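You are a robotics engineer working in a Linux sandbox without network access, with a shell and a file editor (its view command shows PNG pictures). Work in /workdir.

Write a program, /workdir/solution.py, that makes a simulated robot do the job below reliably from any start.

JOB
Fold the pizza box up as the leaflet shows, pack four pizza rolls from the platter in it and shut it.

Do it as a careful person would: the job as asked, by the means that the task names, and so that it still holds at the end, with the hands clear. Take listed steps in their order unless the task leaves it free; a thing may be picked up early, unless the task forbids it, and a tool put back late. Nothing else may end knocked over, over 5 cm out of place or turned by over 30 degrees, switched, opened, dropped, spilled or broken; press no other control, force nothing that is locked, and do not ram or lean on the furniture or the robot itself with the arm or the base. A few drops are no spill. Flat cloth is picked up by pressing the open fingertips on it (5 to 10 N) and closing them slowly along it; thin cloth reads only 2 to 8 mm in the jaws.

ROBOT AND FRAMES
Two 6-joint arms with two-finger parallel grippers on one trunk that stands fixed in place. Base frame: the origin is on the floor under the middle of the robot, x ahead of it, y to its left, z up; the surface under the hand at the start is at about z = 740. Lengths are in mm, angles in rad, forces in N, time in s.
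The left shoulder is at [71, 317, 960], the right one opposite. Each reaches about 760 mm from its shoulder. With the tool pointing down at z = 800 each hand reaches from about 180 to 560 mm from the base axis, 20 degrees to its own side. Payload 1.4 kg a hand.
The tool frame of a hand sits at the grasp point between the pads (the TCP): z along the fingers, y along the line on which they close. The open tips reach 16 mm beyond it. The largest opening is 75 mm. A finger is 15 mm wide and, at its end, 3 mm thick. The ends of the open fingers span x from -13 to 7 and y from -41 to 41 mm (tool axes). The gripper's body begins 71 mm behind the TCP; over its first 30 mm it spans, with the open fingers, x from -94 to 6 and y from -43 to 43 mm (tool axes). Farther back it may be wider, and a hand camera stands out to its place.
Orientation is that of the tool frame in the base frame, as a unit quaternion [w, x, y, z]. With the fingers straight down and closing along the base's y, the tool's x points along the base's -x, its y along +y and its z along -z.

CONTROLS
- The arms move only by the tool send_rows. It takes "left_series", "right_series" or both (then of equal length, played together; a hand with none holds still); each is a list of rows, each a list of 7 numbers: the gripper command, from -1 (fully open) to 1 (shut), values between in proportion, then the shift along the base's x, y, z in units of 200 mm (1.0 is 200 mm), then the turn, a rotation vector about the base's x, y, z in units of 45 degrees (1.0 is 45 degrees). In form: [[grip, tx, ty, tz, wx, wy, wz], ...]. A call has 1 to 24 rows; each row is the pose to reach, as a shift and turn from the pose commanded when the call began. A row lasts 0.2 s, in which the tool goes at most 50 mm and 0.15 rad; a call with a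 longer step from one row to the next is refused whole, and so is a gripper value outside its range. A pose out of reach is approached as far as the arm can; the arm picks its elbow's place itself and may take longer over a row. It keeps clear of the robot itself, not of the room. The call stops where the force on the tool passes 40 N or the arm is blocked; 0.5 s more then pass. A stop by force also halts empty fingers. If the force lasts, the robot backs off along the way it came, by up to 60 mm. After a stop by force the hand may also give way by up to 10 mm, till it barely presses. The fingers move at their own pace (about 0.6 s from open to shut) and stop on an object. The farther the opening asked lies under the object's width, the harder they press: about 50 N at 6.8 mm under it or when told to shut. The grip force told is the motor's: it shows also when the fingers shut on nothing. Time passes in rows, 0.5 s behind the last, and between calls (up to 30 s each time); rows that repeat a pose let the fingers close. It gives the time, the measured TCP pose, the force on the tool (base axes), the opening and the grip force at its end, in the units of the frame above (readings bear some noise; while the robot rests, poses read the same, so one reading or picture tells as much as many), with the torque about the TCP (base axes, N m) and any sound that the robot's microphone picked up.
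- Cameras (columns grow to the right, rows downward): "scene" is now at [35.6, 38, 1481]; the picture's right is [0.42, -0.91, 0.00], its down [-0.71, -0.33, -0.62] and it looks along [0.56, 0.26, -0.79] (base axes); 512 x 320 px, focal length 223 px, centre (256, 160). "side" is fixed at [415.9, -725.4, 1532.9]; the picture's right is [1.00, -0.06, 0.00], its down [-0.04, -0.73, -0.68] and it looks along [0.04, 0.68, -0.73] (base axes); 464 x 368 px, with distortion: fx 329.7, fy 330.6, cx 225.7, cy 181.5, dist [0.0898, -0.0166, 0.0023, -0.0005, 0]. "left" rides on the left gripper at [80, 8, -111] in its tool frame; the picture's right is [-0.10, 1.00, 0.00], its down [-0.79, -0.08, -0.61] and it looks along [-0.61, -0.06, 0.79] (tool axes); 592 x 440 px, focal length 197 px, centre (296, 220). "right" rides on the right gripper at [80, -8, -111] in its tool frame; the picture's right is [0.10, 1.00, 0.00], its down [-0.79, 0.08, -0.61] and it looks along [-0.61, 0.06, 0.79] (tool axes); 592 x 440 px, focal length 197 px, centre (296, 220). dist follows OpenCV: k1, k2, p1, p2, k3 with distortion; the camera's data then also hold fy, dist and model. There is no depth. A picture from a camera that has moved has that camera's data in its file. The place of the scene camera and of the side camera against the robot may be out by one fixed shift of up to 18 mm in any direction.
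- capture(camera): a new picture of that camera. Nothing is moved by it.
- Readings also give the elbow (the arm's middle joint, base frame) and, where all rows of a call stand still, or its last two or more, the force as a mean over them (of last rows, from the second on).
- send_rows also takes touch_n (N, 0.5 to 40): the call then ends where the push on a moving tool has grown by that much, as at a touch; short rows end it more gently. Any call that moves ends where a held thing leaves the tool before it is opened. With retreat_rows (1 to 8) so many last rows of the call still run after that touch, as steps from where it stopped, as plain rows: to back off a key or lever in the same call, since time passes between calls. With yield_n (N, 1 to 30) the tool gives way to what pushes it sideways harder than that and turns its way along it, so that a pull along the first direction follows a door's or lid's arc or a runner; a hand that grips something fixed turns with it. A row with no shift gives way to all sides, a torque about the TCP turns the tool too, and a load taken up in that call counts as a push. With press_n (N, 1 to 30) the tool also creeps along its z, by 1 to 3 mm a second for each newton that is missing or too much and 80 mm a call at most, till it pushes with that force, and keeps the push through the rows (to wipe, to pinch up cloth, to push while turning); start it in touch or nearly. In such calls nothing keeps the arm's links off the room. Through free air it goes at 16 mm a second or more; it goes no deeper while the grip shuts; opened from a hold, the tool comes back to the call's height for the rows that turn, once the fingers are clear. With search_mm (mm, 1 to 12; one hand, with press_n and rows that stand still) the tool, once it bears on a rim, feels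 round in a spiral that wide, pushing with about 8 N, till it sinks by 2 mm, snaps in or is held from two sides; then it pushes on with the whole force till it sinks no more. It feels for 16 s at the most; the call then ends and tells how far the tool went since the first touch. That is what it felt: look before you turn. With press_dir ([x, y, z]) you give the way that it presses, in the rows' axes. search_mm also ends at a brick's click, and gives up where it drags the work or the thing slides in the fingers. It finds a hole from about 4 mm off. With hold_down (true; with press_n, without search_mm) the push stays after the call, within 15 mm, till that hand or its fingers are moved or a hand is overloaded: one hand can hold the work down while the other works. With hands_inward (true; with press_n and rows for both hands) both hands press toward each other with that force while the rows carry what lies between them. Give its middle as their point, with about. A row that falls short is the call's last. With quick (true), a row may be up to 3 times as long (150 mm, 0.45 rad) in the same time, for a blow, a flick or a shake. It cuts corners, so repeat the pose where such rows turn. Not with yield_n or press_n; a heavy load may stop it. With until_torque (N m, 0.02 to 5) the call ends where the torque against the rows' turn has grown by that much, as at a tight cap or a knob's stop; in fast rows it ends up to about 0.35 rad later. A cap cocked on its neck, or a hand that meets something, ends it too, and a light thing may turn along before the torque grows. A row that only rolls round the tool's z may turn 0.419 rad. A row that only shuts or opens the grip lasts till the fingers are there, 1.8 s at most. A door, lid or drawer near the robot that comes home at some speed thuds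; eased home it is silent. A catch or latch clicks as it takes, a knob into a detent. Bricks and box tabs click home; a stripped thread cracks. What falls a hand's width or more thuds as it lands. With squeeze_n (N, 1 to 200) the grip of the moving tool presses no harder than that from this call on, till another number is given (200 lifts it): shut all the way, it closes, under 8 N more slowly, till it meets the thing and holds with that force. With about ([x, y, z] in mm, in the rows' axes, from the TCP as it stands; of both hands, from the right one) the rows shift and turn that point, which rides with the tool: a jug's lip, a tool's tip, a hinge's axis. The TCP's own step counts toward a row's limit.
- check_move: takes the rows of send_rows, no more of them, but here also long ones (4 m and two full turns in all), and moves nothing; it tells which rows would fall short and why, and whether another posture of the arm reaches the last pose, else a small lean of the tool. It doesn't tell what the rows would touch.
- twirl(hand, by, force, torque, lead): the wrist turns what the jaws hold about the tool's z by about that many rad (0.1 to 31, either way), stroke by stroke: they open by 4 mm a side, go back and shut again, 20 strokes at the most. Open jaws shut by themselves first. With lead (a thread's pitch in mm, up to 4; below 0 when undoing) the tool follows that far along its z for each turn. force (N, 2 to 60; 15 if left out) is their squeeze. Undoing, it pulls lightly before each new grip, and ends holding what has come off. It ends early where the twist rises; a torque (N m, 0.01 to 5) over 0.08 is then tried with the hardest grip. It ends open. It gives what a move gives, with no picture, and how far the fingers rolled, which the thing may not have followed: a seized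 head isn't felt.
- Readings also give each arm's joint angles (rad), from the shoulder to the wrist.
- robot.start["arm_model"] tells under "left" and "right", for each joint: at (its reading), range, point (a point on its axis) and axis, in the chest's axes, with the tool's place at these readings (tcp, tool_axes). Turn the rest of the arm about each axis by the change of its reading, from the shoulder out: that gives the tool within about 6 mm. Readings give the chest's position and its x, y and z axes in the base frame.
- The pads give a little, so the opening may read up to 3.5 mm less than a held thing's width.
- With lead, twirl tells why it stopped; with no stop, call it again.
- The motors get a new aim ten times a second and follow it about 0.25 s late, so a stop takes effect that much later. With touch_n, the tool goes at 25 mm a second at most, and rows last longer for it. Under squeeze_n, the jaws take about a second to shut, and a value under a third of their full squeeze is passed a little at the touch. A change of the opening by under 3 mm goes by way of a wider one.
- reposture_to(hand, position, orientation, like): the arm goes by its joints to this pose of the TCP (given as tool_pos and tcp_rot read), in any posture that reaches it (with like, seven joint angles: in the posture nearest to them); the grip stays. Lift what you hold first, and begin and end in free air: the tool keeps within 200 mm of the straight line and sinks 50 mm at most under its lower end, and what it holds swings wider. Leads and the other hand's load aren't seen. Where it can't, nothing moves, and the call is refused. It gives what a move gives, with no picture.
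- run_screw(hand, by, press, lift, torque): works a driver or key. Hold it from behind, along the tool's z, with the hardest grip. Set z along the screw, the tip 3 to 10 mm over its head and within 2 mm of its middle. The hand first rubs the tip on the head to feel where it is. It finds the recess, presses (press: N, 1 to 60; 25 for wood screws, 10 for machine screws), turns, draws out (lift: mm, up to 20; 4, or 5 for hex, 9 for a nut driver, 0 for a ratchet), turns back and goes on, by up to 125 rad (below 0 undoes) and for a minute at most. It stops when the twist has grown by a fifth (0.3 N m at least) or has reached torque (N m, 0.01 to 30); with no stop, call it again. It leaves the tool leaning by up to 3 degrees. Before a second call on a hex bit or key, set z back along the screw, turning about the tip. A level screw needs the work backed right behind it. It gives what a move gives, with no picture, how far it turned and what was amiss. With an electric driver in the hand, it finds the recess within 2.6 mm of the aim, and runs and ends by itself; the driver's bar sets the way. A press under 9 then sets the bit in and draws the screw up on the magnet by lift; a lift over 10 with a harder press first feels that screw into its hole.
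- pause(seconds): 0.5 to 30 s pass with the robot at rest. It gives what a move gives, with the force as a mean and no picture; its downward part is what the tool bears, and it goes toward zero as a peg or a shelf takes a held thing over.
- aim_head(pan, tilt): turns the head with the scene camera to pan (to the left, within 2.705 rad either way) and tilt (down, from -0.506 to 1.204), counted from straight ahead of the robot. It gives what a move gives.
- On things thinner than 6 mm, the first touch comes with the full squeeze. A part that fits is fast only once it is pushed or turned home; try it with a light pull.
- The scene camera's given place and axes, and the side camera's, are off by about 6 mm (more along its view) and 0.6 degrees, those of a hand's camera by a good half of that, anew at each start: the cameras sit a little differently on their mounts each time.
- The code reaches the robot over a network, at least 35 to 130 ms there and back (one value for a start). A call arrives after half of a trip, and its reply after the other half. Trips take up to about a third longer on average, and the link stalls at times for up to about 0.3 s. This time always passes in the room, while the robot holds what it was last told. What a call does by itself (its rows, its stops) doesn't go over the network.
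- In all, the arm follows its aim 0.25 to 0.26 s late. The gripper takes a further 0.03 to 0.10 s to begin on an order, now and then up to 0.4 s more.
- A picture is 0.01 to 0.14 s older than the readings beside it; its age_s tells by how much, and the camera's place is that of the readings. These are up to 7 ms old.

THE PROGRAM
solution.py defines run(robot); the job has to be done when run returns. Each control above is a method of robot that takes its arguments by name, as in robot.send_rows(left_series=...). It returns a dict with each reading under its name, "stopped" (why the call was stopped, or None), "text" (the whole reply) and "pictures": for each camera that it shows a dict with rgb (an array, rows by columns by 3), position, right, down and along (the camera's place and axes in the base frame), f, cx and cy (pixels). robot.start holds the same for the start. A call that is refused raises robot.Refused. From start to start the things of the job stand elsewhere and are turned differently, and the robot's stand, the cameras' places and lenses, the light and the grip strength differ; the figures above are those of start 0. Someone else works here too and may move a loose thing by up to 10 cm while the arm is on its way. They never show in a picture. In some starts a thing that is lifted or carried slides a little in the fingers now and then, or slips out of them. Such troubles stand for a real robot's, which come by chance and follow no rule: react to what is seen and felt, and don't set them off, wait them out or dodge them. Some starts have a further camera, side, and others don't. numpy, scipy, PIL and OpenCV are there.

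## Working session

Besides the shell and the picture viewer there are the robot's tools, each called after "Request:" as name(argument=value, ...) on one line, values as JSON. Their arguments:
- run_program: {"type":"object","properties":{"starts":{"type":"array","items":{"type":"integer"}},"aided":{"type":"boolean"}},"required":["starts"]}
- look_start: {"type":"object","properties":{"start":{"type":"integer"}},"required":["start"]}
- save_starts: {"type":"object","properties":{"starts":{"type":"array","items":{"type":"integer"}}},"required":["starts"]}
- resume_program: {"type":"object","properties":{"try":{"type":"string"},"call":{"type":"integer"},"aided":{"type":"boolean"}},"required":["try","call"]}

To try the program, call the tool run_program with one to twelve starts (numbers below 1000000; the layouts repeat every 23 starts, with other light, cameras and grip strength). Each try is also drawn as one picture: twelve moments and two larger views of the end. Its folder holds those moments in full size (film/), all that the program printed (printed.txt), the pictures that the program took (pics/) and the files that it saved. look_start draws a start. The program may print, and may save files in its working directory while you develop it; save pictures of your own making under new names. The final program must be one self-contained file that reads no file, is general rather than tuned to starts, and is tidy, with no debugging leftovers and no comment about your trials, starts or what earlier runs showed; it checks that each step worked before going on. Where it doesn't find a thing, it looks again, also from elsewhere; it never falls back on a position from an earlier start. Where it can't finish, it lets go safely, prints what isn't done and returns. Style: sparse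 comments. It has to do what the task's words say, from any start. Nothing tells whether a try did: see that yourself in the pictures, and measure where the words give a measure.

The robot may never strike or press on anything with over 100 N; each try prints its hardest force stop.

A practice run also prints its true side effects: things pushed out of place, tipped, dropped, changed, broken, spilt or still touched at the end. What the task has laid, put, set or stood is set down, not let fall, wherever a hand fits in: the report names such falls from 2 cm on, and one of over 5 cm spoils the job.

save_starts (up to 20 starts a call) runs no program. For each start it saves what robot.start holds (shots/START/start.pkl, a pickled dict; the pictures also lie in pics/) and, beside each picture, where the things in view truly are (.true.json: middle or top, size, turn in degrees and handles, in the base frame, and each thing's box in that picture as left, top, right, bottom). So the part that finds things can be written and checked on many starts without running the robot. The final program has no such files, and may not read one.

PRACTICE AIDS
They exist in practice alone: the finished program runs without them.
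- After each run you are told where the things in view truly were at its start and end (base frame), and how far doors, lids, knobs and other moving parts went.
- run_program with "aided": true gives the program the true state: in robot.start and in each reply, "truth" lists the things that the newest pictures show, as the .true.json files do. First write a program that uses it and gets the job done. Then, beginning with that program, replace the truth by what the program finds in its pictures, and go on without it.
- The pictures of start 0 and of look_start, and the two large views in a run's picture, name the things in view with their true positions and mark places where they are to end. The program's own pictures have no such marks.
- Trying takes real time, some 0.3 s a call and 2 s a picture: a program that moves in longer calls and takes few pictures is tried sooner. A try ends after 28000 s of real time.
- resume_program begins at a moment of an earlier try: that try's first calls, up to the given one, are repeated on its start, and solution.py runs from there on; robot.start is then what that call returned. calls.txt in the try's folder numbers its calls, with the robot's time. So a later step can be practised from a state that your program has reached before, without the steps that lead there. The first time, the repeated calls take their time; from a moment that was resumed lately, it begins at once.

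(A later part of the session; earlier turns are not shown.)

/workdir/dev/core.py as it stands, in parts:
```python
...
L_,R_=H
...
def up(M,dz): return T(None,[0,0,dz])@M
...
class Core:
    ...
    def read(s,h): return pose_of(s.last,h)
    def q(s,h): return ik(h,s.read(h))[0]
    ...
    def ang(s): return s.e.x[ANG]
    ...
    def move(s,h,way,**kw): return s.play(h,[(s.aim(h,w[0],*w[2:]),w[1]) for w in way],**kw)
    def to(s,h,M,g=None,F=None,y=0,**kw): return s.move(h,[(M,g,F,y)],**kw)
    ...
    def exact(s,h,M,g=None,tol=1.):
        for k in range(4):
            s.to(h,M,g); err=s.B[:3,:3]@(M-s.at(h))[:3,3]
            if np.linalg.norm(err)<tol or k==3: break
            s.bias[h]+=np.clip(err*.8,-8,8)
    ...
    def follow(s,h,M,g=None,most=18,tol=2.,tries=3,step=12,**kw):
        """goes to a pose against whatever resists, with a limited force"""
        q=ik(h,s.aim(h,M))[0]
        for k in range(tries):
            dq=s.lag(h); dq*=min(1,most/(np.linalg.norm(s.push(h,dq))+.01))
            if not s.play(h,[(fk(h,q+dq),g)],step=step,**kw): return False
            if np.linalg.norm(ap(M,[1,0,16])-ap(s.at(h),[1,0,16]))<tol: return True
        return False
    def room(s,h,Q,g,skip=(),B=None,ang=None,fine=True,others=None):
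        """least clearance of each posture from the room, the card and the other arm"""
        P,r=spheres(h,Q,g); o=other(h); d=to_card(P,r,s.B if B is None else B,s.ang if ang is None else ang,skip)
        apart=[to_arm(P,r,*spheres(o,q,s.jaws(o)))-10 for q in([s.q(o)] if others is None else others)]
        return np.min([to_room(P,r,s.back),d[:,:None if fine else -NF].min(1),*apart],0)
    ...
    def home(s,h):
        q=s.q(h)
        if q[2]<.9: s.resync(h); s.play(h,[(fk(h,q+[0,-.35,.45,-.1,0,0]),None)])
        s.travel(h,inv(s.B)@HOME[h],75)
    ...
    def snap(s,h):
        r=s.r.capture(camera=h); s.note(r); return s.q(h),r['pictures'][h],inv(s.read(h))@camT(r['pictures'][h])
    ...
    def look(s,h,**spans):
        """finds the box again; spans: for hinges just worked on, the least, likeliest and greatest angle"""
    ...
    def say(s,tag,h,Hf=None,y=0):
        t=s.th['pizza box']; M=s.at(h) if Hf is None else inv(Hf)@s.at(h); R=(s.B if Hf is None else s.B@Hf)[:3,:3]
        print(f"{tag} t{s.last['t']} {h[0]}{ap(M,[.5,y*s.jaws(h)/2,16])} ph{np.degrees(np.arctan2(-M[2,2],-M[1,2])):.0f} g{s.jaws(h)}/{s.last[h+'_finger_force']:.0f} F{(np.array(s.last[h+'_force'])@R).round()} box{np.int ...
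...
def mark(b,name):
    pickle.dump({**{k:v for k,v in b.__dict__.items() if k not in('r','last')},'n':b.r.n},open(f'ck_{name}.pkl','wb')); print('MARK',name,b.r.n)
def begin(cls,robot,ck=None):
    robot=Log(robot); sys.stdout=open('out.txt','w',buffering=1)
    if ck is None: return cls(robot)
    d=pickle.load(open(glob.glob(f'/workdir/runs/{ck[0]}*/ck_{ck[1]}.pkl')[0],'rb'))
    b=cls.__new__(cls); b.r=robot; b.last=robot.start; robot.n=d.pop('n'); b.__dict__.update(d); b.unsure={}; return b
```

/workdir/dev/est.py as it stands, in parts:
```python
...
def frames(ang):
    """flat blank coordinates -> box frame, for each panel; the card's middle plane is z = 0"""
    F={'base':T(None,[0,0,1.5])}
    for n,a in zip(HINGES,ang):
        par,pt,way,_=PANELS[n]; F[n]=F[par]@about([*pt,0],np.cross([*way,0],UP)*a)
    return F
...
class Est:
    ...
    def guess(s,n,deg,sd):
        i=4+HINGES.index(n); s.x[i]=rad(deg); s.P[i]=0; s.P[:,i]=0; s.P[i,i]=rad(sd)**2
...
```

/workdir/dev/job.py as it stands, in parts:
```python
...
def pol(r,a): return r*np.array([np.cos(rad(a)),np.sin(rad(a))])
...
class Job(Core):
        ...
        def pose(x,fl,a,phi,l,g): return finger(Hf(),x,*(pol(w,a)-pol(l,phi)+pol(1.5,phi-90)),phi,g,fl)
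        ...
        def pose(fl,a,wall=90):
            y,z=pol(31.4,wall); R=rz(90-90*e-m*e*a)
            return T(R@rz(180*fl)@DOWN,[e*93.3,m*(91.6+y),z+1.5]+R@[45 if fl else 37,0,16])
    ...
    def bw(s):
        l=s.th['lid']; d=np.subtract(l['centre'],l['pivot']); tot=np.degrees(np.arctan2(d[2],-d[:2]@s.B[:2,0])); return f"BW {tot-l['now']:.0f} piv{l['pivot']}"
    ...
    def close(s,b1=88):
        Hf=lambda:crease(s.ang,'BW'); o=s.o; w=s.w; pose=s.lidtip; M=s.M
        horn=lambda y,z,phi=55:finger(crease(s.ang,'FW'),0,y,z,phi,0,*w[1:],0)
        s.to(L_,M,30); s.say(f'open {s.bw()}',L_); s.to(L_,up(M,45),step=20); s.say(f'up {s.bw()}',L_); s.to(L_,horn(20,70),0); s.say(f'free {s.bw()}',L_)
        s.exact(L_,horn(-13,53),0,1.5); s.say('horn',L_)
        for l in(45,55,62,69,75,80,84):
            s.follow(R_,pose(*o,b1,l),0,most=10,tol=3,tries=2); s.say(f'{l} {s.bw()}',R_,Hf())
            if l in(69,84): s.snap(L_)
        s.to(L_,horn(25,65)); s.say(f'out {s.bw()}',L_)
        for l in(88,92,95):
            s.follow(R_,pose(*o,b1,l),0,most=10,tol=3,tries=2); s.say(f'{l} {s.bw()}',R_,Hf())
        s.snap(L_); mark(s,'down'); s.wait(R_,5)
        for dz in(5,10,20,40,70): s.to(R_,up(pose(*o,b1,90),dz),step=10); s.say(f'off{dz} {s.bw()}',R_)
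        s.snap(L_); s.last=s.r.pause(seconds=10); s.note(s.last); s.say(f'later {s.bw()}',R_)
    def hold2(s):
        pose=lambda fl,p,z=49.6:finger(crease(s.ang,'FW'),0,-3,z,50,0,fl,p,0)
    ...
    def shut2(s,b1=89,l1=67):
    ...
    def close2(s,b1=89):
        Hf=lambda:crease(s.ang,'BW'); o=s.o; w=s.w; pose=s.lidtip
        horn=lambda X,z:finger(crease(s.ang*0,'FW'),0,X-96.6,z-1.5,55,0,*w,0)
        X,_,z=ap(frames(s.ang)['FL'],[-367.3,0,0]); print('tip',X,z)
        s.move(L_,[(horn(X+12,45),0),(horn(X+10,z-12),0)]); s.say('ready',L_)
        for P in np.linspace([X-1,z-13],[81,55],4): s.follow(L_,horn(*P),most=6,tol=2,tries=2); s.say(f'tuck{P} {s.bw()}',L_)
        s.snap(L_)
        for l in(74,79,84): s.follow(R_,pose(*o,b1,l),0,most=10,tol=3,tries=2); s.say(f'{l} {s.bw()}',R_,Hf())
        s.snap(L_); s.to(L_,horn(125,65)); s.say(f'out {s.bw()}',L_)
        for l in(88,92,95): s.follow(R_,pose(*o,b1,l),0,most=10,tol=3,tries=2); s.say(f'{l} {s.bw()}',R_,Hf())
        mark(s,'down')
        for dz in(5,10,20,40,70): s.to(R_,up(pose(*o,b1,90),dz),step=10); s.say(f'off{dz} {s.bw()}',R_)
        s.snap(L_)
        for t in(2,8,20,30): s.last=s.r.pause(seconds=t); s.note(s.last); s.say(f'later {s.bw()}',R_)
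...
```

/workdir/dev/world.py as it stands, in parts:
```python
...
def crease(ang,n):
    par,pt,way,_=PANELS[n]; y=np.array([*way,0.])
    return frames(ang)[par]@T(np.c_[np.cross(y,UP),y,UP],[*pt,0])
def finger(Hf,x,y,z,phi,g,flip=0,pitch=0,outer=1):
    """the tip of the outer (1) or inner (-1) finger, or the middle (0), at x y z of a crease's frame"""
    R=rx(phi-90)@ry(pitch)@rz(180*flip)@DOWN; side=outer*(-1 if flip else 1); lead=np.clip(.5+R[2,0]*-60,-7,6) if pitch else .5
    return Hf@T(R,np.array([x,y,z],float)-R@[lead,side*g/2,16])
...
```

```bash
cd /workdir; dev/o - 130 | cut -c1-180 | grep -v -e '^ \[' -e '^ seen' -e '^\[(array'
```

```text
pack [292.7 -76.6] (-33, -33) 36 -90 -105 [0.3, 0.18, 8, 26]
   > 637.3 ['stopped in row 2 (left hand): the held thing left the tool; the commanded pose is now the measured one']
   > 639.4 ['stopped in row 2 (left hand): the held thing left the tool; the commanded pose is now the measured one']
   > 640.5 ['stopped in row 2 (left hand): the held thing left the tool; the commanded pose is now the measured one']
[(56, 55.9, 0.1), (52, 52.2, 0.1), (49, 52.2, 0.0), (46, 46.2, 2.0), (43, 46.2, 0.2), (40, 37.7, 8.4)]
lift t641.5 l[290.2 -92.6  79.8] ph55 g40.3/4 F[-1.  0. -2.] box[ 354 -155  741],0,0 FL=55 nW=88
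down t646.9 l[-33.3 -36.   11.6] ph55 g40.3/5 F[6. 3. 2.] box[ 354 -155  741],0,0 fBE=87 BW=19 nBE=87
pack [349.3 -11.3] (-33, 33) 24 -90 -120 [0.3, 0.15, 8, 6]
   > 658.8 ['stopped in row 2 (left hand): the held thing left the tool; the commanded pose is now the measured one']
[(56, 55.9, 0.0), (52, 52.2, 0.1), (49, 49.2, 1.0), (46, 45.5, 2.3), (43, 43.3, 4.0)]
lift t661.0 l[349.4 -31.8  76. ] ph66 g43.3/4 F[-1.  1. -2.] box[ 354 -155  741],0,0 FL=55 nW=88 fW=84
  look 74 l [120, 142, 134, 123, 37, 4, 13] (187, 0.71, 1.3) hand [ 1.1 -0.3  0.6] box [ 3.1 -1.2 -0.6]  
down t669.0 l[-34.1  31.1  12. ] ph69 g43.3/4 F[ 0.  1. -0.] box[ 354 -155  741],0,0 nBE=87 BW=19 fBE=87
pack [ 364.  -138.2] (33, -33) 24 -90 -165 [0.3, 0.34, 30, 14]
   > 681.6 ['stopped in row 2 (left hand): the held thing left the tool; the commanded pose is now the measured one']
   > 682.8 ['stopped in row 2 (left hand): the held thing left the tool; the commanded pose is now the measured one']
   > 684.0 ['stopped in row 2 (left hand): the held thing left the tool; the commanded pose is now the measured one']
   > 685.1 ['stopped in row 2 (left hand): the held thing left the tool; the commanded pose is now the measured one']
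[(56, 55.9, 0.1), (52, 52.2, 0.1), (49, 49.2, 0.1), (46, 45.9, 1.8), (43, 45.9, 0.6), (40, 39.6, 0.0)]
lift t686.1 l[ 364.2 -153.4   72.4] ph66 g40.0/1 F[-0. -0. -2.] box[ 354 -155  741],0,0 FL=55 nW=88 fW=84
  look 75 l [96, 96, 92, 77, -27, -27, -28] (145, 0.6, 2.2) hand [ 1.4 -0.1  1.2] box [-1.  -1.7  0.2]  LOST
down t695.8 l[ 30.6 -35.1   9.9] ph84 g40.0/1 F[1. 2. 2.] box[ 354 -155  741],0,0 fBE=87 BW=19 nBE=87 FL=55
pack [420.6 -72.9] (33, 33) 12 -90 -135 [0.3, 0.24, 33, 9]
   > 708.1 ['stopped in row 2 (left hand): the held thing left the tool; the commanded pose is now the measured one']
   > 709.2 ['stopped in row 2 (left hand): the held thing left the tool; the commanded pose is now the measured one']
   > 710.5 ['stopped in row 2 (left hand): the held thing left the tool; the commanded pose is now the measured one']
[(56, 55.9, 0.0), (52, 52.2, 0.1), (49, 52.2, 0.1), (46, 49.2, 0.1), (43, 45.1, 12.2)]
lift t711.5 l[425.7 -84.9  74.3] ph78 g43.3/4 F[-1.  1. -4.] box[ 354 -155  741],0,0 FL=55 nW=88 fW=84 nBE=87
  look 77 l [142, 134, 132, 114, 31, 7, 67] (186, 0.68, 1.9) hand [-0.1 -0.8 -0.1] box [1.3 3.  0.2]  
down t718.8 l[32.2 31.7  9.5] ph81 g43.3/4 F[9. 6. 3.] box[ 354 -155  741],0,0 nBE=87 BW=19 fBE=87
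MARK packed 512
shut (1, 15) (0, 0)
[18.  4.] BW 24 piv[354.0, -300.0, 761.0] t743.4 r[ -5.  193.4  72.4] ph45 g0.0/40 F[ 0.  0. -1.] box[ 354 -160  741],0,0 FL=55 fW=84 nW=88
[36.  4.] BW 36 piv[354.0, -295.0, 770.0] t745.1 r[ -5.1 165.2 128.4] ph45 g0.0/40 F[-2.  3. -2.] box[ 354 -160  741],0,0 FL=55 LID=3 fW=84 nW=88
[53.  4.] BW 50 piv[354.0, -287.0, 778.0] t746.9 r[ -5.1 112.3 168.5] ph45 g0.0/40 F[-2.  2. -1.] box[ 354 -160  741],0,0 FL=55 LID=8 fW=84 nW=88
[71.  4.] BW 65 piv[354.0, -276.0, 785.0] t748.5 r[ -4.7  53.7 181.6] ph45 g0.0/40 F[-3.  3. -0.] box[ 354 -160  741],0,0 FL=55 LID=10 fW=84 nW=88
[89.  4.] BW 84 piv[354.0, -262.0, 789.0] t750.1 r[ -5.1  -4.2 177.1] ph45 g0.0/40 F[-3.  3. -0.] box[ 354 -160  741],0,0 LID=10 FL=55 fW=84 nW=88
[89 15] BW 90 piv[354.0, -256.0, 789.0] t751.3 r[ -4.9 -27.6 173.3] ph49 g0.0/40 F[1. 2. 1.] box[ 354 -160  741],0,0 LID=11 FL=55 fW=84 nW=88
[89 25] BW 90 piv[354.0, -256.0, 789.0] t752.3 r[ -5.  -47.9 166.3] ph51 g0.0/40 F[-1.  2.  1.] box[ 354 -160  741],0,0 LID=21 FL=55 fW=84 nW=88
[89 35] BW 90 piv[354.0, -256.0, 789.0] t753.3 r[ -4.7 -67.6 156.2] ph54 g0.0/41 F[-2.  2.  2.] box[ 354 -160  741],0,0 LID=31 FL=55 fW=84 nW=88
[89 45] BW 90 piv[354.0, -256.0, 789.0] t754.3 r[ -4.4 -84.3 143.9] ph58 g0.0/40 F[4. 2. 2.] box[ 354 -160  741],0,0 LID=41 FL=55 fW=84 nW=88
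[89 54] BW 90 piv[354.0, -256.0, 789.0] t756.1 r[ -4.7 -97.7 128.8] ph59 g0.0/40 F[-1.  1.  1.] box[ 354 -160  741],0,0 LID=50 FL=55 fW=86 nW=88 BW=90
[89 61] BW 90 piv[354.0, -256.0, 789.0] t757.2 r[  -4.9 -106.8  115.9] ph62 g0.0/40 F[6. 1. 2.] box[ 354 -160  741],0,0 LID=58 FL=55 fW=86 nW=88 BW=90
[89 67] BW 90 piv[354.0, -256.0, 789.0] t758.1 r[  -4.9 -112.5  105. ] ph63 g0.0/40 F[2. 0. 2.] box[ 354 -160  741],0,0 LID=64 FL=55 fW=86 nW=88
  look 79 l [5, 4, 3, 2, 0, -17, -17] (19, 0.4, 0.8) hand [ 0.7 -0.4  0.7] box [-0.8  0.  -0.1] LID:69/64 LOST
  choose -3.91 left (0, 1, 35) 0.56 -28
   > 766.7 ['left hand out of reach, approached as far as the arm can: row 11 (row 11: the arm would meet the other arm; short by 36.0 mm and 0.07 rad)']
RESYNC [-60.8   1.5 -82.3]
   > 767.5 ['left hand out of reach, approached as far as the arm can: row 1 (row 1: the arm would meet the other arm; short by 34.0 mm and 0.07 rad)']
  look 80 l [7, 7, 6, 0, 4, -1, 4] (10, 0.91, 0.1) hand [ 0.2  0.2 -0.2] box [-2.8 -1.7 -0.1] LID:73/64 LOST
  choose -5.34 left (45, 1, 35) -0.08 0
RESYNC [-60.8   1.5 -82.3]
REACH left -0.08
   > 776.4 ['left hand out of reach, approached as far as the arm can: row 13 (row 13: the arm would meet the other arm; short by 30.0 mm and 0.035 rad)']
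RESYNC [ -84.3   74.1 -141.3]
   > 777.2 ['left hand out of reach, approached as far as the arm can: row 1 (row 1: the arm would meet the other arm; short by 38.0 mm and 0.035 rad)']
  look 81 l [-3, -3, -2, 0, 0, 0, 0] (0, 0.0, 0.0) hand [0. 0. 0.] box [ 134.  -134.   -26.5] LID:64/64 LOST
RESYNC [ -84.2   74.1 -141.2]
  look 82 l [22, 21, 19, -28, -19, -22, 17] (80, 0.56, 0.9) hand [ 0.   0.  -0.6] box [-0.3  3.4  0.9] LID:68/67 LOST
  choose -5.35 left (0, 1, 35) -0.08 0
TIGHT left -1.0 [ -2. -66.]
REACH left -0.08
   > 788.6 ["left hand out of reach, approached as far as the arm can: row 16 (row 16: the arm would meet the robot's body; short by 42.0 mm and 0.122 rad)"]
RESYNC [  89.3 -155.3  -82.2]
   > 789.5 ["left hand out of reach, approached as far as the arm can: row 1 (row 1: the arm would meet the robot's body; short by 32.0 mm and 0.105 rad)"]
  look 83 l [12, 12, 10, 12, -3, -11, -13] (27, 0.64, 0.4) hand [-0.2  0.4 -0.2] box [-0.7 -4.6  0.9] LID:66/64 LOST
    s.o=o; s.w=w; s.e.guess('BW',90,.5); s.look(L_,LID=(55,l1,80)); print(s.e.ang('LID'),s.e.ang('FL'))
                                         ~~~~~~^^^^^^^^^^^^^^^^^^^
  File "/workdir/dev/core.py", line 169, in look
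    raise Stuck('the box is not to be seen')
core.Stuck: the box is not to be seen
```

```bash
cd /workdir; python3 - <<'E'
t=open('dev/job.py').read()
t=t.replace("s.look(L_,LID=(55,l1,80)); print","s.e.guess('LID',l1-3,1); s.snap(L_); s.snap(R_); print")
open('dev/job.py','w').write(t)
E
cat > dev/exp.py <<'E'
from job import *
def run(robot):
    s=begin(Job,robot,('061','packed'))
    s.home(L_); s.shut2(); mark(s,'half'); s.close2()
E
```

```text
(no output)
```

Request:
resume_program(try="061_start58", call=512, aided=true)

```text
start 58: the program ran to its end; ended at 848 s after 60 calls; force stops 0; side effects: pizza roll2 broken; pizza roll4 broken; pizza box lid is still touched; picture: runs/062_start58/film.png
truly, at the start (base frame, mm): pizza box middle [390.0, -195.0, 741.0], turned -178.0 degrees; pizza roll middle [379.0, 193.0, 754.0], turned -41.0 degrees; pizza box inside top [390.0, -197.0, 743.0], turned -178.0 degrees; pizza roll middle [506.0, 207.0, 754.0], turned -161.0 degrees; pizza roll middle [441.0, 264.0, 754.0], turned 119.0 degrees; pizza roll middle [444.0, 136.0, 754.0], turned 39.0 degrees; pizza box right front ear middle [270.0, -76.0, 741.0], turned to -0.0 degrees (shut 90.0, open 0.0); pizza box right side middle [274.0, -199.0, 741.0], turned to 0.0 degrees (shut 90.0, open 0.0); pizza box front wall middle [386.0, -74.0, 741.0], turned to -0.0 degrees (shut 90.0, open 0.0); pizza box wall top middle [385.0, -47.0, 741.0], turned to -0.0 degrees (shut 90.0, open 0.0); pizza box inner wall middle [384.0, -20.0, 741.0], turned to 0.0 degrees (shut 90.0, open 0.0); platter middle [443.0, 200.0, 745.0], turned -41.0 degrees; pizza box right back ear middle [278.0, -319.0, 741.0], turned to 0.0 degrees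 (shut 90.0, open 0.0); pizza box left front ear middle [501.0, -69.0, 741.0], turned to -0.0 degrees (shut 90.0, open 0.0); pizza box back wall middle [394.0, -316.0, 741.0], turned to -0.0 degrees (shut 90.0, open 0.0); pizza box left side middle [505.0, -192.0, 741.0], turned to 0.0 degrees (shut 90.0, open 0.0)
truly, at the end (base frame, mm): pizza box middle [360.0, -128.0, 741.0], turned -178.0 degrees; pizza roll middle [395.0, -158.0, 753.0], turned 26.0 degrees; pizza box inside top [360.0, -130.0, 743.0], turned -178.0 degrees; pizza roll middle [328.0, -161.0, 753.0], turned -70.0 degrees; pizza roll middle [391.0, -89.0, 753.0], turned 124.0 degrees; pizza roll middle [324.0, -89.0, 753.0], turned 79.0 degrees; pizza box wall top middle [357.0, -35.0, 790.0], turned to 80.5 degrees (shut 90.0, open 0.0); pizza box lid middle [361.0, -161.0, 846.0], turned to 60.6 degrees (shut 90.0, open 0.0); pizza box inner wall middle [357.0, -39.0, 767.0], turned to 98.5 degrees (shut 90.0, open 0.0); pizza box front wall middle [357.0, -32.0, 766.0], turned to 89.5 degrees (shut 90.0, open 0.0); pizza box lid flap middle [358.0, -70.0, 897.0], turned to 55.5 degrees (shut 90.0, open 0.0); pizza box right front ear middle [294.0, -37.0, 766.0], turned to 89.6 degrees (shut 90.0, open 0.0); pizza box right lid wing middle [272.0, -149.0, 833.0], turned to 87.3 degrees (shut 90.0, open 0.0); pizza box left lid wing middle [448.0, -144.0, 833.0], turned to 86.3 degrees (shut 90.0, open 0.0); pizza box left side middle [452.0, -126.0, 766.0], turned to 88.7 degrees (shut 90.0, open 0.0); pizza box right side middle [268.0, -131.0, 766.0], turned to 88.7 degrees (shut 90.0, open 0.0)
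truly, parts that move: pizza box right front ear turns from 90 (shut) to 0 (open) degrees: -0 at the start, -0 to 89.7 on the way, 89.6 at the end; pizza box right side turns from 90 (shut) to 0 (open) degrees: 0 at the start, 0 to 88.7 on the way, 88.7 at the end; pizza box front wall turns from 90 (shut) to 0 (open) degrees: -0 at the start, -0 to 89.6 on the way, 89.5 at the end; pizza box wall top turns from 90 (shut) to 0 (open) degrees: -0 at the start, -0 to 80.6 on the way, 80.5 at the end; pizza box inner wall turns from 90 (shut) to 0 (open) degrees: 0 at the start, 0 to 102.5 on the way, 98.5 at the end; pizza box right back ear turns from 90 (shut) to 0 (open) degrees: 0 at the start, 0 to 87 on the way, 87 at the end; pizza box left front ear turns from 90 (shut) to 0 (open) degrees: -0 at the start, -0 to -0 on the way, -0 at the end; pizza box back wall turns from 90 (shut) to 0 (open) degrees: -0 at the start, -0 to 90.5 on the way, 85 at the end
```

```bash
cd /workdir; dev/o - 30 | cut -c1-180; ls $(ls -d runs/* | tail -1)/pics | grep png
```

```text
[89 45] BW 90 piv[354.0, -257.0, 789.0] t755.9 r[ -4.7 -84.  143.6] ph57 g0.0/40 F[-2.  1.  2.] box[ 354 -161  741],0,0 LID=41 FL=55 fW=84 nW=88
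[89 54] BW 90 piv[354.0, -257.0, 789.0] t757.6 r[ -4.7 -97.2 130.2] ph60 g0.0/40 F[0. 0. 2.] box[ 354 -161  741],0,0 LID=50 FL=55 fW=85 nW=88 BW=90
[89 61] BW 91 piv[354.0, -257.0, 789.0] t758.6 r[  -4.8 -106.1  117.1] ph61 g0.0/40 F[-1.  2.  2.] box[ 354 -161  741],0,0 LID=57 FL=55 fW=86 nW=88 BW=90
[89 67] BW 90 piv[354.0, -257.0, 789.0] t759.6 r[  -5.  -112.7  105.2] ph63 g0.0/41 F[5. 2. 0.] box[ 354 -161  741],0,0 LID=64 FL=55 fW=86 nW=88
64.0 55.26581933472461
MARK half 538
tip 102.43273857061155 110.74114994700625
ready t761.0 l[110.6   1.5  95. ] ph90 g0.0/40 F[-0.  0. -3.] box[ 354 -161  741],0,0 FL=55 LID=64 fW=87 nW=88
tuck[101.4  97.7] BW 90 piv[354.0, -257.0, 789.0] t762.8 l[99.1 -2.4 96.2] ph89 g0.0/40 F[ 3. -1.  0.] box[ 354 -161  741],0,0 FL=62 LID=64 fW=87 nW=88
tuck[94.6 83.5] BW 90 piv[355.0, -258.0, 789.0] t764.6 l[91.3  0.4 80.7] ph90 g0.0/40 F[ 1. -1.  2.] box[ 354 -161  741],0,0 FL=66 LID=65 fW=87 nW=88
tuck[87.8 69.2] BW 89 piv[354.0, -259.0, 789.0] t766.3 l[84.4  0.8 66.1] ph90 g0.0/40 F[ 1. -2. -0.] box[ 354 -162  741],0,0 LID=65 FL=74 fW=87 nW=88
tuck[81. 55.] BW 88 piv[354.0, -261.0, 789.0] t768.1 l[78.7  0.1 52.1] ph90 g0.0/41 F[2. 1. 1.] box[ 354 -162  741],0,0 LID=67 FL=78 fW=87 nW=88
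74 BW 87 piv[354.0, -261.0, 789.0] t770.0 r[  -5.4 -113.8   99.3] ph65 g0.0/40 F[ 2.  7. 12.] box[ 354 -162  741],0,0 LID=70 FL=74 fW=87 nW=88
79 BW 89 piv[355.0, -259.0, 789.0] t771.5 r[  -6.2 -117.9   90.9] ph66 g0.0/40 F[ 3.  6. 14.] box[ 354 -162  741],0,0 FL=87 LID=72 fW=87 nW=88
   > 773.1 ['heard: click, click']
84 BW 90 piv[355.0, -258.0, 789.0] t773.1 r[  -6.6 -119.1   90.5] ph67 g0.0/40 F[ 3.  9. 22.] box[ 355 -162  741],0,0 FL=88 LID=71 fW=87 nW=88
out BW 85 piv[363.0, -230.0, 789.0] t774.2 l[121.4  -5.   53.1] ph89 g0.0/40 F[-5. -4. -6.] box[ 360 -130  741],2,0 FL=75 LID=76 fW=87 nW=87
88 BW 85 piv[363.0, -230.0, 789.0] t776.0 r[ -13.4 -142.2   88.9] ph63 g0.0/40 F[ 5.  2. 19.] box[ 360 -129  741],2,0 FL=75 LID=76 fW=87 nW=87
92 BW 85 piv[363.0, -229.0, 789.0] t777.6 r[ -13.  -144.6   88.3] ph63 g0.0/40 F[ 7.  4. 22.] box[ 360 -129  741],2,0 FL=74 LID=76 fW=87 nW=87
95 BW 85 piv[363.0, -229.0, 789.0] t779.1 r[ -12.2 -144.6   84.7] ph63 g0.0/40 F[ 8.  6. 27.] box[ 361 -128  741],2,0 FL=74 LID=76 fW=87 nW=87
MARK down 562
off5 BW 85 piv[364.0, -229.0, 789.0] t780.7 r[ 47.8 -13.8  91.6] ph72 g0.0/40 F[-0.  2.  8.] box[ 361 -128  741],2,0 FL=75 LID=76 fW=87 nW=87
off10 BW 85 piv[364.0, -229.0, 789.0] t781.5 r[ 47.1 -13.8  91.7] ph72 g0.0/40 F[1. 6. 5.] box[ 361 -128  741],2,0 FL=75 LID=76 fW=87 nW=87
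off20 BW 85 piv[363.0, -229.0, 789.0] t782.5 r[ 37.6 -13.1  89.7] ph72 g0.0/41 F[ 2. -0.  2.] box[ 360 -128  741],2,0 LID=76 FL=75 fW=87 nW=87 BW=85
off40 BW 85 piv[363.0, -229.0, 789.0] t783.7 r[27.7 -3.6 99.9] ph75 g0.0/40 F[-0. -1. -2.] box[ 360 -129  741],2,0 LID=69 FL=56 nW=87 fW=87 BW=85
off70 BW 81 piv[363.0, -232.0, 789.0] t785.1 r[ 25.4  -2.9 128.3] ph75 g0.0/40 F[-1.  2. -1.] box[ 360 -128  741],2,0 LID=61 FL=56 nW=87 fW=86
later BW 81 piv[363.0, -232.0, 789.0] t787.8 r[ 25.6  -2.8 128.4] ph75 g0.0/40 F[ 0.  0. -0.] box[ 360 -128  741],2,0 LID=61 FL=56 nW=87 fW=86
later BW 81 piv[363.0, -232.0, 789.0] t796.3 r[ 25.5  -3.1 128.7] ph75 g0.0/40 F[ 0.  0. -1.] box[ 360 -128  741],2,0 LID=61 FL=56 nW=87 fW=86
later BW 81 piv[363.0, -232.0, 789.0] t816.9 r[ 25.7  -3.4 129.1] ph75 g0.0/40 F[ 1. -0. -0.] box[ 360 -128  741],2,0 LID=61 FL=56 nW=87 fW=86
later BW 81 piv[363.0, -232.0, 789.0] t847.5 r[ 25.6  -3.9 129.6] ph75 g0.0/40 F[-0.  1. -0.] box[ 360 -128  741],2,0 LID=61 FL=56 nW=87 fW=86
581_left.png
600_left.png
601_right.png
612_left.png
619_left.png
632_left.png
```

```bash
cd /workdir; python3 - <<'E'
t=open('dev/job.py').read()
a=t.index("        for P in np.linspace([X-1,z-13]"); b=t.index("        for l in(88,92,95): s.follow(R_,pose(*o,b1,l),0,most=10,tol=3,tries=2); s.say(f'{l} {s.bw()}',R_,Hf())\n        mark(s,'down')")
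t=t[:a]+'''        def lid(l): s.follow(R_,pose(*o,b1,l),0,most=8,tol=3,tries=2); s.say(f'{l} {s.bw()}',R_,Hf())
        def tip(*P): s.follow(L_,horn(*P),most=5,tol=2,tries=2); s.say(f'tuck{np.round(P)} {s.bw()}',L_)
        for P in np.linspace([X-1,z-13],[76,75],4): tip(*P)
        lid(71); lid(75); tip(83,62); lid(79); lid(84); s.snap(L_); s.to(L_,horn(125,72)); s.say(f'out {s.bw()}',L_)
'''+t[b:]
t=t.replace("for dz in(5,10,20,40,70): s.to(R_,up(pose(*o,b1,90),dz),step=10); s.say(f'off{dz} {s.bw()}',R_)\n        s.snap(L_)\n        for t in","for dz in(5,10,20,40,70): s.to(R_,up(pose(*o,b1,90),dz),step=10); s.say(f'off{dz} {s.bw()}',R_)\n        s.snap(L_)\n        for t in")
open('dev/job.py','w').write(t)
E
cat > dev/exp.py <<'E'
from job import *
def run(robot):
    s=begin(Job,robot,('062','half')); s.close2()
E
```

```text
(no output)
```

Request:
resume_program(try="062_start58", call=538, aided=true)

```text
start 58: the program ran to its end; ended at 850 s after 37 calls; force stops 0; side effects: pizza roll2 broken; pizza roll4 broken; pizza box flap is still touched; picture: runs/063_start58/film.png
truly, at the start (base frame, mm): pizza box middle [390.0, -195.0, 741.0], turned -178.0 degrees; pizza roll middle [379.0, 193.0, 754.0], turned -41.0 degrees; pizza box inside top [390.0, -197.0, 743.0], turned -178.0 degrees; pizza roll middle [506.0, 207.0, 754.0], turned -161.0 degrees; pizza roll middle [441.0, 264.0, 754.0], turned 119.0 degrees; pizza roll middle [444.0, 136.0, 754.0], turned 39.0 degrees; pizza box right front ear middle [270.0, -76.0, 741.0], turned to -0.0 degrees (shut 90.0, open 0.0); pizza box right side middle [274.0, -199.0, 741.0], turned to 0.0 degrees (shut 90.0, open 0.0); pizza box front wall middle [386.0, -74.0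, 741.0], turned to -0.0 degrees (shut 90.0, open 0.0); pizza box wall top middle [385.0, -47.0, 741.0], turned to -0.0 degrees (shut 90.0, open 0.0); pizza box inner wall middle [384.0, -20.0, 741.0], turned to 0.0 degrees (shut 90.0, open 0.0); platter middle [443.0, 200.0, 745.0], turned -41.0 degrees; pizza box right back ear middle [278.0, -319.0, 741.0], turned to 0.0 degrees (shut 90.0, open 0.0); pizza box left front ear middle [501.0, -69.0, 741.0], turned to -0.0 degrees (shut 90.0, open 0.0); pizza box back wall middle [394.0, -316.0, 741.0], turned to -0.0 degrees (shut 90.0, open 0.0); pizza box left side middle [505.0, -192.0, 741.0], turned to 0.0 degrees (shut 90.0, open 0.0)
truly, at the end (base frame, mm): pizza box middle [358.0, -157.0, 741.0], turned -178.0 degrees; pizza roll middle [393.0, -187.0, 753.0], turned 27.0 degrees; pizza box inside top [358.0, -159.0, 743.0], turned -178.0 degrees; pizza roll middle [327.0, -190.0, 753.0], turned -70.0 degrees; pizza roll middle [389.0, -117.0, 753.0], turned 125.0 degrees; pizza roll middle [322.0, -117.0, 753.0], turned 80.0 degrees; pizza box lid flap middle [354.0, -55.0, 807.0], turned to 17.9 degrees (shut 90.0, open 0.0); pizza box wall top middle [355.0, -64.0, 790.0], turned to 80.3 degrees (shut 90.0, open 0.0); pizza box front wall middle [354.0, -60.0, 766.0], turned to 89.5 degrees (shut 90.0, open 0.0); pizza box inner wall middle [355.0, -67.0, 767.0], turned to 98.7 degrees (shut 90.0, open 0.0); pizza box lid middle [358.0, -165.0, 800.0], turned to 86.5 degrees (shut 90.0, open 0.0); pizza box right front ear middle [292.0, -66.0, 766.0], turned to 89.6 degrees (shut 90.0, open 0.0); pizza box right lid wing middle [270.0, -163.0, 782.0], turned to 87.6 degrees (shut 90.0, open 0.0);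 pizza box left side middle [450.0, -154.0, 766.0], turned to 88.7 degrees (shut 90.0, open 0.0); pizza box right side middle [266.0, -160.0, 766.0], turned to 88.7 degrees (shut 90.0, open 0.0); pizza box back wall middle [362.0, -255.0, 766.0], turned to 86.8 degrees (shut 90.0, open 0.0)
truly, parts that move: pizza box right front ear turns from 90 (shut) to 0 (open) degrees: -0 at the start, -0 to 89.7 on the way, 89.6 at the end; pizza box right side turns from 90 (shut) to 0 (open) degrees: 0 at the start, 0 to 89.1 on the way, 88.7 at the end; pizza box front wall turns from 90 (shut) to 0 (open) degrees: -0 at the start, -0 to 89.6 on the way, 89.5 at the end; pizza box wall top turns from 90 (shut) to 0 (open) degrees: -0 at the start, -0 to 80.3 on the way, 80.3 at the end; pizza box inner wall turns from 90 (shut) to 0 (open) degrees: 0 at the start, 0 to 102.5 on the way, 98.7 at the end; pizza box right back ear turns from 90 (shut) to 0 (open) degrees: 0 at the start, 0 to 87 on the way, 87 at the end; pizza box left front ear turns from 90 (shut) to 0 (open) degrees: -0 at the start, -0 to -0 on the way, -0 at the end; pizza box back wall turns from 90 (shut) to 0 (open) degrees: -0 at the start, -0 to 90.5 on the way, 86.8 at the end
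```

```bash
cd /workdir; dev/o - 30 | cut -c1-180; ls $(ls -d runs/* | tail -1)/pics | grep png
```

```text
tip 102.43273857061155 110.74114994700625
ready t761.0 l[110.4   0.7  94.9] ph90 g0.0/40 F[-0. -0. -1.] box[ 354 -161  741],0,0 FL=55 LID=64 fW=87 nW=88
tuck[101.  98.] BW 90 piv[354.0, -257.0, 789.0] t762.8 l[98.9 -1.8 95.4] ph90 g0.0/40 F[2. 1. 1.] box[ 354 -161  741],0,0 FL=63 LID=64 fW=87 nW=88
tuck[93. 90.] BW 90 piv[355.0, -258.0, 789.0] t764.4 l[91.2 -0.6 86.3] ph90 g0.0/40 F[ 2. -1.  0.] box[ 354 -161  741],0,0 FL=76 LID=64 fW=87 nW=88
tuck[84. 83.] BW 89 piv[355.0, -259.0, 789.0] t765.9 l[81.8  0.  79.7] ph90 g0.0/40 F[5. 5. 0.] box[ 354 -162  741],0,0 FL=91 LID=65 fW=87 nW=88
tuck[76. 75.] BW 86 piv[354.0, -263.0, 789.0] t767.5 l[72.6  0.3 73.1] ph90 g0.0/39 F[3. 1. 2.] box[ 354 -163  741],0,0 FL=98 LID=69 fW=87 nW=88
71 BW 87 piv[354.0, -262.0, 789.0] t769.2 r[  -5.1 -114.3   98.4] ph64 g0.0/40 F[1. 2. 4.] box[ 354 -163  741],1,0 FL=95 LID=70 fW=87 nW=88
75 BW 89 piv[354.0, -261.0, 789.0] t770.7 r[  -4.7 -116.8   95.2] ph65 g0.0/40 F[2. 3. 8.] box[ 354 -163  741],1,0 FL=92 LID=71 fW=87 nW=88
tuck[83 62] BW 88 piv[354.0, -261.0, 789.0] t772.3 l[79.9  0.4 59.9] ph90 g0.0/40 F[ 2. -1. -2.] box[ 354 -163  741],1,0 FL=93 LID=72 fW=87 nW=88
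79 BW 90 piv[355.0, -259.0, 789.0] t773.9 r[  -5.1 -119.8   89.2] ph66 g0.0/40 F[ 4.  5. 12.] box[ 354 -163  741],1,0 FL=88 LID=72 fW=87 nW=88
84 BW 90 piv[355.0, -259.0, 789.0] t775.5 r[  -5.2 -119.9   88.5] ph67 g0.0/40 F[ 5.  8. 18.] box[ 354 -163  741],1,0 FL=88 LID=72 fW=87 nW=88
out BW 86 piv[363.0, -244.0, 789.0] t776.5 l[129.5  -2.5  61.6] ph88 g0.0/40 F[-1. -1. -1.] box[ 359 -144  741],2,0 FL=40 LID=81 fW=87 nW=87 BW=86
88 BW 87 piv[362.0, -255.0, 789.0] t778.3 r[  -9.6 -125.2   60.8] ph69 g0.0/40 F[ 1. -0.  3.] box[ 358 -156  741],2,0 LID=89 FL=2 fW=88 nW=88 BW=87
92 BW 87 piv[362.0, -255.0, 789.0] t779.9 r[  -9.2 -125.6   55. ] ph70 g0.0/40 F[1. 2. 5.] box[ 358 -157  741],2,0 LID=92 FL=-4 fW=88 nW=88 BW=87
95 BW 87 piv[362.0, -255.0, 789.0] t781.5 r[  -9.3 -126.    54.6] ph69 g0.0/40 F[-1.  2. 11.] box[ 358 -157  741],2,0 LID=91 FL=-6 fW=88 nW=88 BW=88
MARK down 565
off5 BW 87 piv[362.0, -256.0, 789.0] t782.9 r[27.1 -4.1 65. ] ph75 g0.0/40 F[ 1.  1. -1.] box[ 358 -157  741],2,0 LID=88 FL=11 fW=88 nW=88 BW=87
off10 BW 87 piv[362.0, -256.0, 789.0] t783.7 r[25.8 -3.4 69.5] ph75 g0.0/40 F[ 2. -3. -3.] box[ 358 -157  741],2,0 LID=88 FL=14 nW=88 fW=88 BW=87
off20 BW 86 piv[362.0, -256.0, 789.0] t784.7 r[25.9 -1.6 79.4] ph75 g0.0/40 F[ 0.  0. -3.] box[ 358 -157  741],2,0 FL=16 LID=87 nW=88 fW=88 BW=87
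off40 BW 87 piv[362.0, -256.0, 789.0] t785.9 r[26.5 -2.8 98.5] ph75 g0.0/40 F[-2.  2. -2.] box[ 358 -157  741],2,0 FL=16 LID=87 nW=88 fW=87 BW=87
off70 BW 87 piv[362.0, -256.0, 789.0] t787.2 r[ 26.4  -3.2 129.3] ph75 g0.0/40 F[-1.  1. -3.] box[ 358 -157  741],2,0 FL=16 LID=87 nW=88 fW=87 BW=87
later BW 87 piv[362.0, -256.0, 789.0] t789.9 r[ 26.   -3.5 129.6] ph75 g0.0/40 F[ 1. -1. -1.] box[ 358 -157  741],2,0 FL=17 LID=87 fW=87 nW=88 BW=87
later BW 87 piv[362.0, -256.0, 789.0] t798.5 r[ 26.   -3.5 129.8] ph75 g0.0/40 F[-1. -1. -1.] box[ 358 -157  741],2,0 FL=17 LID=87 fW=87 nW=88 BW=87
later BW 86 piv[362.0, -256.0, 789.0] t819.0 r[ 26.2  -3.9 130.1] ph75 g0.0/40 F[ 0. -1. -1.] box[ 358 -157  741],2,0 FL=18 LID=87 fW=87 nW=88 BW=87
later BW 87 piv[362.0, -256.0, 789.0] t849.6 r[ 26.2  -4.1 130.5] ph75 g0.0/41 F[ 0. -0. -0.] box[ 358 -157  741],2,0 FL=18 LID=86 fW=87 nW=88 BW=87
603_right.png
623_left.png
636_left.png
```

```bash
cd /workdir; python3 - <<'E'
t=open('dev/job.py').read()
a=t.index("        X,_,z=ap(frames(s.ang)['FL']"); b=t.index("        for l in(88,92,95): s.follow(R_,pose(*o,b1,l),0,most=10,tol=3,tries=2); s.say(f'{l} {s.bw()}',R_,Hf())\n        mark(s,'down')")
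t=t[:a]+'''        def lid(l): s.follow(R_,pose(*o,b1,l),0,most=8,tol=3,tries=2); s.say(f'{l} {s.bw()}',R_,Hf())
        def tip(*P): s.follow(L_,horn(*P),most=5,tol=2,tries=2); s.say(f'tuck{np.round(P)} {s.bw()}',L_)
        s.move(L_,[(horn(135,50),0),(horn(135,100),0)]); lid(72); lid(76); d0=s.e.ang('FL')-16
        on=lambda d,off:np.array([79.6,100])+pol(25,-d)+pol(off,90-d)
        s.exact(L_,horn(*on(d0,14)),0,1.5); s.say('ready',L_)
        for d in np.linspace(d0,90,5): tip(*on(d,3))
        lid(79); tip(84,66); lid(82); tip(85,60); lid(85); s.snap(L_); s.to(L_,horn(115,88)); s.say(f'out {s.bw()}',L_)
'''+t[b:]
open('dev/job.py','w').write(t)
E
```

```text
(no output)
```

Request:
resume_program(try="062_start58", call=538, aided=true)

```text
start 58: the program ran to its end; ended at 849 s after 37 calls; force stops 0; side effects: pizza roll2 broken; pizza roll4 broken; pizza box lid is still touched; picture: runs/064_start58/film.png
truly, at the start (base frame, mm): pizza box middle [390.0, -195.0, 741.0], turned -178.0 degrees; pizza roll middle [379.0, 193.0, 754.0], turned -41.0 degrees; pizza box inside top [390.0, -197.0, 743.0], turned -178.0 degrees; pizza roll middle [506.0, 207.0, 754.0], turned -161.0 degrees; pizza roll middle [441.0, 264.0, 754.0], turned 119.0 degrees; pizza roll middle [444.0, 136.0, 754.0], turned 39.0 degrees; pizza box right front ear middle [270.0, -76.0, 741.0], turned to -0.0 degrees (shut 90.0, open 0.0); pizza box right side middle [274.0, -199.0, 741.0], turned to 0.0 degrees (shut 90.0, open 0.0); pizza box front wall middle [386.0, -74.0, 741.0], turned to -0.0 degrees (shut 90.0, open 0.0); pizza box wall top middle [385.0, -47.0, 741.0], turned to -0.0 degrees (shut 90.0, open 0.0); pizza box inner wall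 middle [384.0, -20.0, 741.0], turned to 0.0 degrees (shut 90.0, open 0.0); platter middle [443.0, 200.0, 745.0], turned -41.0 degrees; pizza box right back ear middle [278.0, -319.0, 741.0], turned to 0.0 degrees (shut 90.0, open 0.0); pizza box left front ear middle [501.0, -69.0, 741.0], turned to -0.0 degrees (shut 90.0, open 0.0); pizza box back wall middle [394.0, -316.0, 741.0], turned to -0.0 degrees (shut 90.0, open 0.0); pizza box left side middle [505.0, -192.0, 741.0], turned to 0.0 degrees (shut 90.0, open 0.0)
truly, at the end (base frame, mm): pizza box middle [354.0, -176.0, 741.0], turned 180.0 degrees; pizza roll middle [388.0, -207.0, 753.0], turned 24.0 degrees; pizza box inside top [354.0, -178.0, 743.0], turned 180.0 degrees; pizza roll middle [321.0, -208.0, 753.0], turned -72.0 degrees; pizza roll middle [387.0, -138.0, 753.0], turned 122.0 degrees; pizza roll middle [320.0, -135.0, 753.0], turned 77.0 degrees; pizza box lid flap middle [354.0, -98.0, 875.0], turned to 35.1 degrees (shut 90.0, open 0.0); pizza box wall top middle [354.0, -83.0, 790.0], turned to 77.7 degrees (shut 90.0, open 0.0); pizza box lid middle [354.0, -197.0, 833.0], turned to 67.6 degrees (shut 90.0, open 0.0); pizza box front wall middle [354.0, -79.0, 766.0], turned to 89.5 degrees (shut 90.0, open 0.0); pizza box inner wall middle [354.0, -86.0, 767.0], turned to 101.3 degrees (shut 90.0, open 0.0); pizza box right front ear middle [291.0, -82.0, 766.0], turned to 89.6 degrees (shut 90.0, open 0.0); pizza box left lid wing middle [442.0, -186.0, 818.0], turned to 86.5 degrees (shut 90.0, open 0.0); pizza box right lid wing middle [266.0, -185.0, 818.0], turned to 87.5 degrees (shut 90.0, open 0.0); pizza box left side middle [446.0, -176.0, 766.0], turned to 88.6 degrees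 (shut 90.0, open 0.0); pizza box right side middle [262.0, -176.0, 766.0], turned to 88.6 degrees (shut 90.0, open 0.0)
truly, parts that move: pizza box right front ear turns from 90 (shut) to 0 (open) degrees: -0 at the start, -0 to 89.6 on the way, 89.6 at the end; pizza box right side turns from 90 (shut) to 0 (open) degrees: 0 at the start, 0 to 89 on the way, 88.6 at the end; pizza box front wall turns from 90 (shut) to 0 (open) degrees: -0 at the start, -0 to 89.6 on the way, 89.5 at the end; pizza box wall top turns from 90 (shut) to 0 (open) degrees: -0 at the start, -0 to 77.7 on the way, 77.7 at the end; pizza box inner wall turns from 90 (shut) to 0 (open) degrees: 0 at the start, 0 to 102.5 on the way, 101.3 at the end; pizza box right back ear turns from 90 (shut) to 0 (open) degrees: 0 at the start, 0 to 92.5 on the way, 89.1 at the end; pizza box left front ear turns from 90 (shut) to 0 (open) degrees: -0 at the start, -0 to -0 on the way, -0 at the end; pizza box back wall turns from 90 (shut) to 0 (open) degrees: -0 at the start, -0 to 90.6 on the way, 83.9 at the end
```

```bash
cd /workdir; dev/o - 30 | cut -c1-180; ls $(ls -d runs/* | tail -1)/pics | grep png
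```

```text
72 BW 90 piv[355.0, -257.0, 789.0] t762.0 r[  -5.6 -116.4   93.6] ph64 g0.0/40 F[-0.  1.  3.] box[ 354 -161  741],0,0 LID=70 FL=55 fW=87 nW=88
76 BW 90 piv[355.0, -257.0, 789.0] t762.8 r[  -5.6 -118.9   85.4] ph66 g0.0/40 F[0. 1. 2.] box[ 354 -161  741],0,0 LID=74 FL=55 fW=87 nW=88
ready t765.9 l[107.7   1.   93.2] ph90 g0.0/40 F[-1. -2. -1.] box[ 354 -161  741],0,0 FL=55 LID=74 fW=87 nW=88
tuck[101.  86.] BW 90 piv[355.0, -257.0, 789.0] t767.5 l[101.5   1.4  85.4] ph90 g0.0/40 F[1. 0. 0.] box[ 354 -161  741],0,0 FL=55 LID=74 fW=87 nW=88
tuck[97. 82.] BW 88 piv[355.0, -260.0, 789.0] t769.1 l[98.   0.  81.1] ph90 g0.0/40 F[3. 3. 2.] box[ 355 -162  741],0,0 FL=60 LID=77 fW=87 nW=88
tuck[93. 79.] BW 86 piv[355.0, -263.0, 789.0] t769.9 l[94.3  0.6 78.3] ph90 g0.0/40 F[3. 2. 1.] box[ 355 -163  741],0,0 FL=62 LID=80 fW=87 nW=88
tuck[88. 76.] BW 86 piv[354.0, -271.0, 789.0] t770.8 l[87.1  0.5 75.3] ph90 g0.0/40 F[5. 6. 0.] box[ 354 -171  741],0,0 FL=62 LID=80 fW=87 nW=88
tuck[83. 75.] BW 86 piv[354.0, -276.0, 789.0] t771.5 l[82.2  1.1 74.6] ph90 g0.0/40 F[3. 2. 1.] box[ 354 -176  741],0,0 FL=62 LID=81 fW=87 nW=88
79 BW 87 piv[354.0, -275.0, 789.0] t772.3 r[  -5.8 -119.5   78.5] ph67 g0.0/40 F[-3. -1.  1.] box[ 354 -176  741],0,0 FL=56 LID=82 fW=87 nW=88
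tuck[84 66] BW 87 piv[354.0, -275.0, 789.0] t773.1 l[82.7 -0.  65.5] ph90 g0.0/40 F[3. 4. 3.] box[ 354 -176  741],0,0 FL=56 LID=84 fW=87 nW=88
82 BW 88 piv[354.0, -274.0, 789.0] t773.9 r[  -4.7 -120.9   70.5] ph68 g0.0/41 F[3. 1. 2.] box[ 354 -176  741],0,0 FL=56 LID=84 fW=87 nW=88
tuck[85 60] BW 88 piv[354.0, -274.0, 789.0] t774.7 l[84.2 -0.5 59.8] ph90 g0.0/41 F[-0. -1.  1.] box[ 354 -176  741],0,0 FL=56 LID=85 fW=87 nW=88
85 BW 89 piv[354.0, -273.0, 789.0] t775.5 r[  -5.2 -122.    65. ] ph68 g0.0/40 F[4. 2. 3.] box[ 354 -176  741],0,0 FL=51 LID=86 fW=87 nW=88
out BW 89 piv[354.0, -273.0, 789.0] t776.6 l[115.8  -0.1  86.4] ph90 g0.0/40 F[-4. -6. -2.] box[ 354 -176  741],0,0 LID=86 FL=51 nW=88 BW=89 nBE=91
88 BW 91 piv[354.0, -272.0, 789.0] t778.1 r[  -4.8 -124.    60.5] ph69 g0.0/40 F[1. 2. 4.] box[ 354 -176  741],0,0 LID=86 FL=38 nW=88 BW=91 nBE=92
92 BW 90 piv[354.0, -272.0, 789.0] t779.7 r[  -5.2 -124.1   57.7] ph69 g0.0/40 F[2. 3. 8.] box[ 354 -176  741],0,0 LID=87 FL=24 nW=88 BW=91 nBE=92
95 BW 90 piv[354.0, -272.0, 789.0] t781.3 r[  -5.2 -124.    56.1] ph69 g0.0/40 F[ 3.  4. 14.] box[ 354 -176  741],0,0 LID=88 FL=14 nW=88 BW=91 nBE=92
MARK down 565
off5 BW 89 piv[354.0, -273.0, 789.0] t782.5 r[26.5 -3.4 65.5] ph75 g0.0/40 F[ 1. -0. -2.] box[ 354 -176  741],0,0 LID=86 FL=35 nW=88 BW=90 nBE=92
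off10 BW 88 piv[354.0, -274.0, 789.0] t783.3 r[26.3 -3.2 70.4] ph75 g0.0/39 F[-0.  0. -1.] box[ 354 -176  741],0,0 LID=85 FL=35 nW=88 BW=89 nBE=92
off20 BW 88 piv[354.0, -275.0, 789.0] t784.3 r[25.5 -3.  79.6] ph75 g0.0/41 F[ 1. -1. -0.] box[ 354 -176  741],0,0 FL=35 LID=82 nW=88 BW=88 nBE=92
off40 BW 85 piv[354.0, -276.0, 789.0] t785.5 r[25.7 -3.2 99.4] ph75 g0.0/40 F[ 0. -2. -1.] box[ 354 -176  741],0,0 FL=35 LID=76 nW=88 BW=86 nBE=89
off70 BW 84 piv[354.0, -278.0, 789.0] t786.9 r[ 25.9  -3.5 129.3] ph75 g0.0/40 F[-4.  4. -1.] box[ 354 -176  741],0,0 FL=35 LID=68 nW=88 BW=84 nBE=89
later BW 84 piv[354.0, -278.0, 789.0] t789.5 r[ 25.6  -3.8 129.5] ph75 g0.0/40 F[-0. -0. -1.] box[ 354 -176  741],0,0 FL=35 LID=68 fW=87 nW=88
later BW 84 piv[354.0, -278.0, 789.0] t798.1 r[ 25.7  -3.9 129.7] ph75 g0.0/40 F[-1.  0. -1.] box[ 354 -176  741],0,0 FL=35 LID=68 fW=86 nW=88
later BW 84 piv[354.0, -278.0, 789.0] t818.7 r[ 25.7  -4.2 130.1] ph75 g0.0/40 F[-1.  0. -0.] box[ 354 -176  741],0,0 FL=35 LID=68 fW=86 nW=88
later BW 84 piv[354.0, -278.0, 789.0] t849.2 r[ 25.8  -4.4 130.4] ph75 g0.0/40 F[ 0. -0.  0.] box[ 354 -176  741],0,0 FL=35 LID=68 fW=86 nW=88
604_right.png
624_left.png
637_left.png
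```

```bash
cd /workdir; python3 - <<'E'
t=open('dev/job.py').read()
a=t.index("        s.move(L_,[(horn(135,50),0),(horn(135,100),0)])"); b=t.index("        for l in(88,92,95): s.follow(R_,pose(*o,b1,l),0,most=10,tol=3,tries=2); s.say(f'{l} {s.bw()}',R_,Hf())\n        mark(s,'down')")
t=t[:a]+'''        horn=lambda X,z:finger(crease(s.ang*0,'FW'),0,X-96.6,z-1.5,72,0,*w,0)
        s.move(L_,[(horn(135,50),0),(horn(125,80),0)]); lid(72); s.e.guess('LID',70,1); X,_,z=ap(frames(s.ang)['FL'],[-367.3,0,0]); print('tip',X,z)
        s.exact(L_,horn(X+10,z-15),0,1.5); s.say('ready',L_)
        for P in np.linspace([X,z-15],[77,59],4): tip(*P); print(s.room(L_,s.q(L_)[None],0,NAMES))
        lid(76); lid(80); tip(84,59); lid(85); s.snap(L_); s.to(L_,horn(115,88)); s.say(f'out {s.bw()}',L_)
'''+t[b:]
open('dev/job.py','w').write(t)
E
```

```text
(no output)
```

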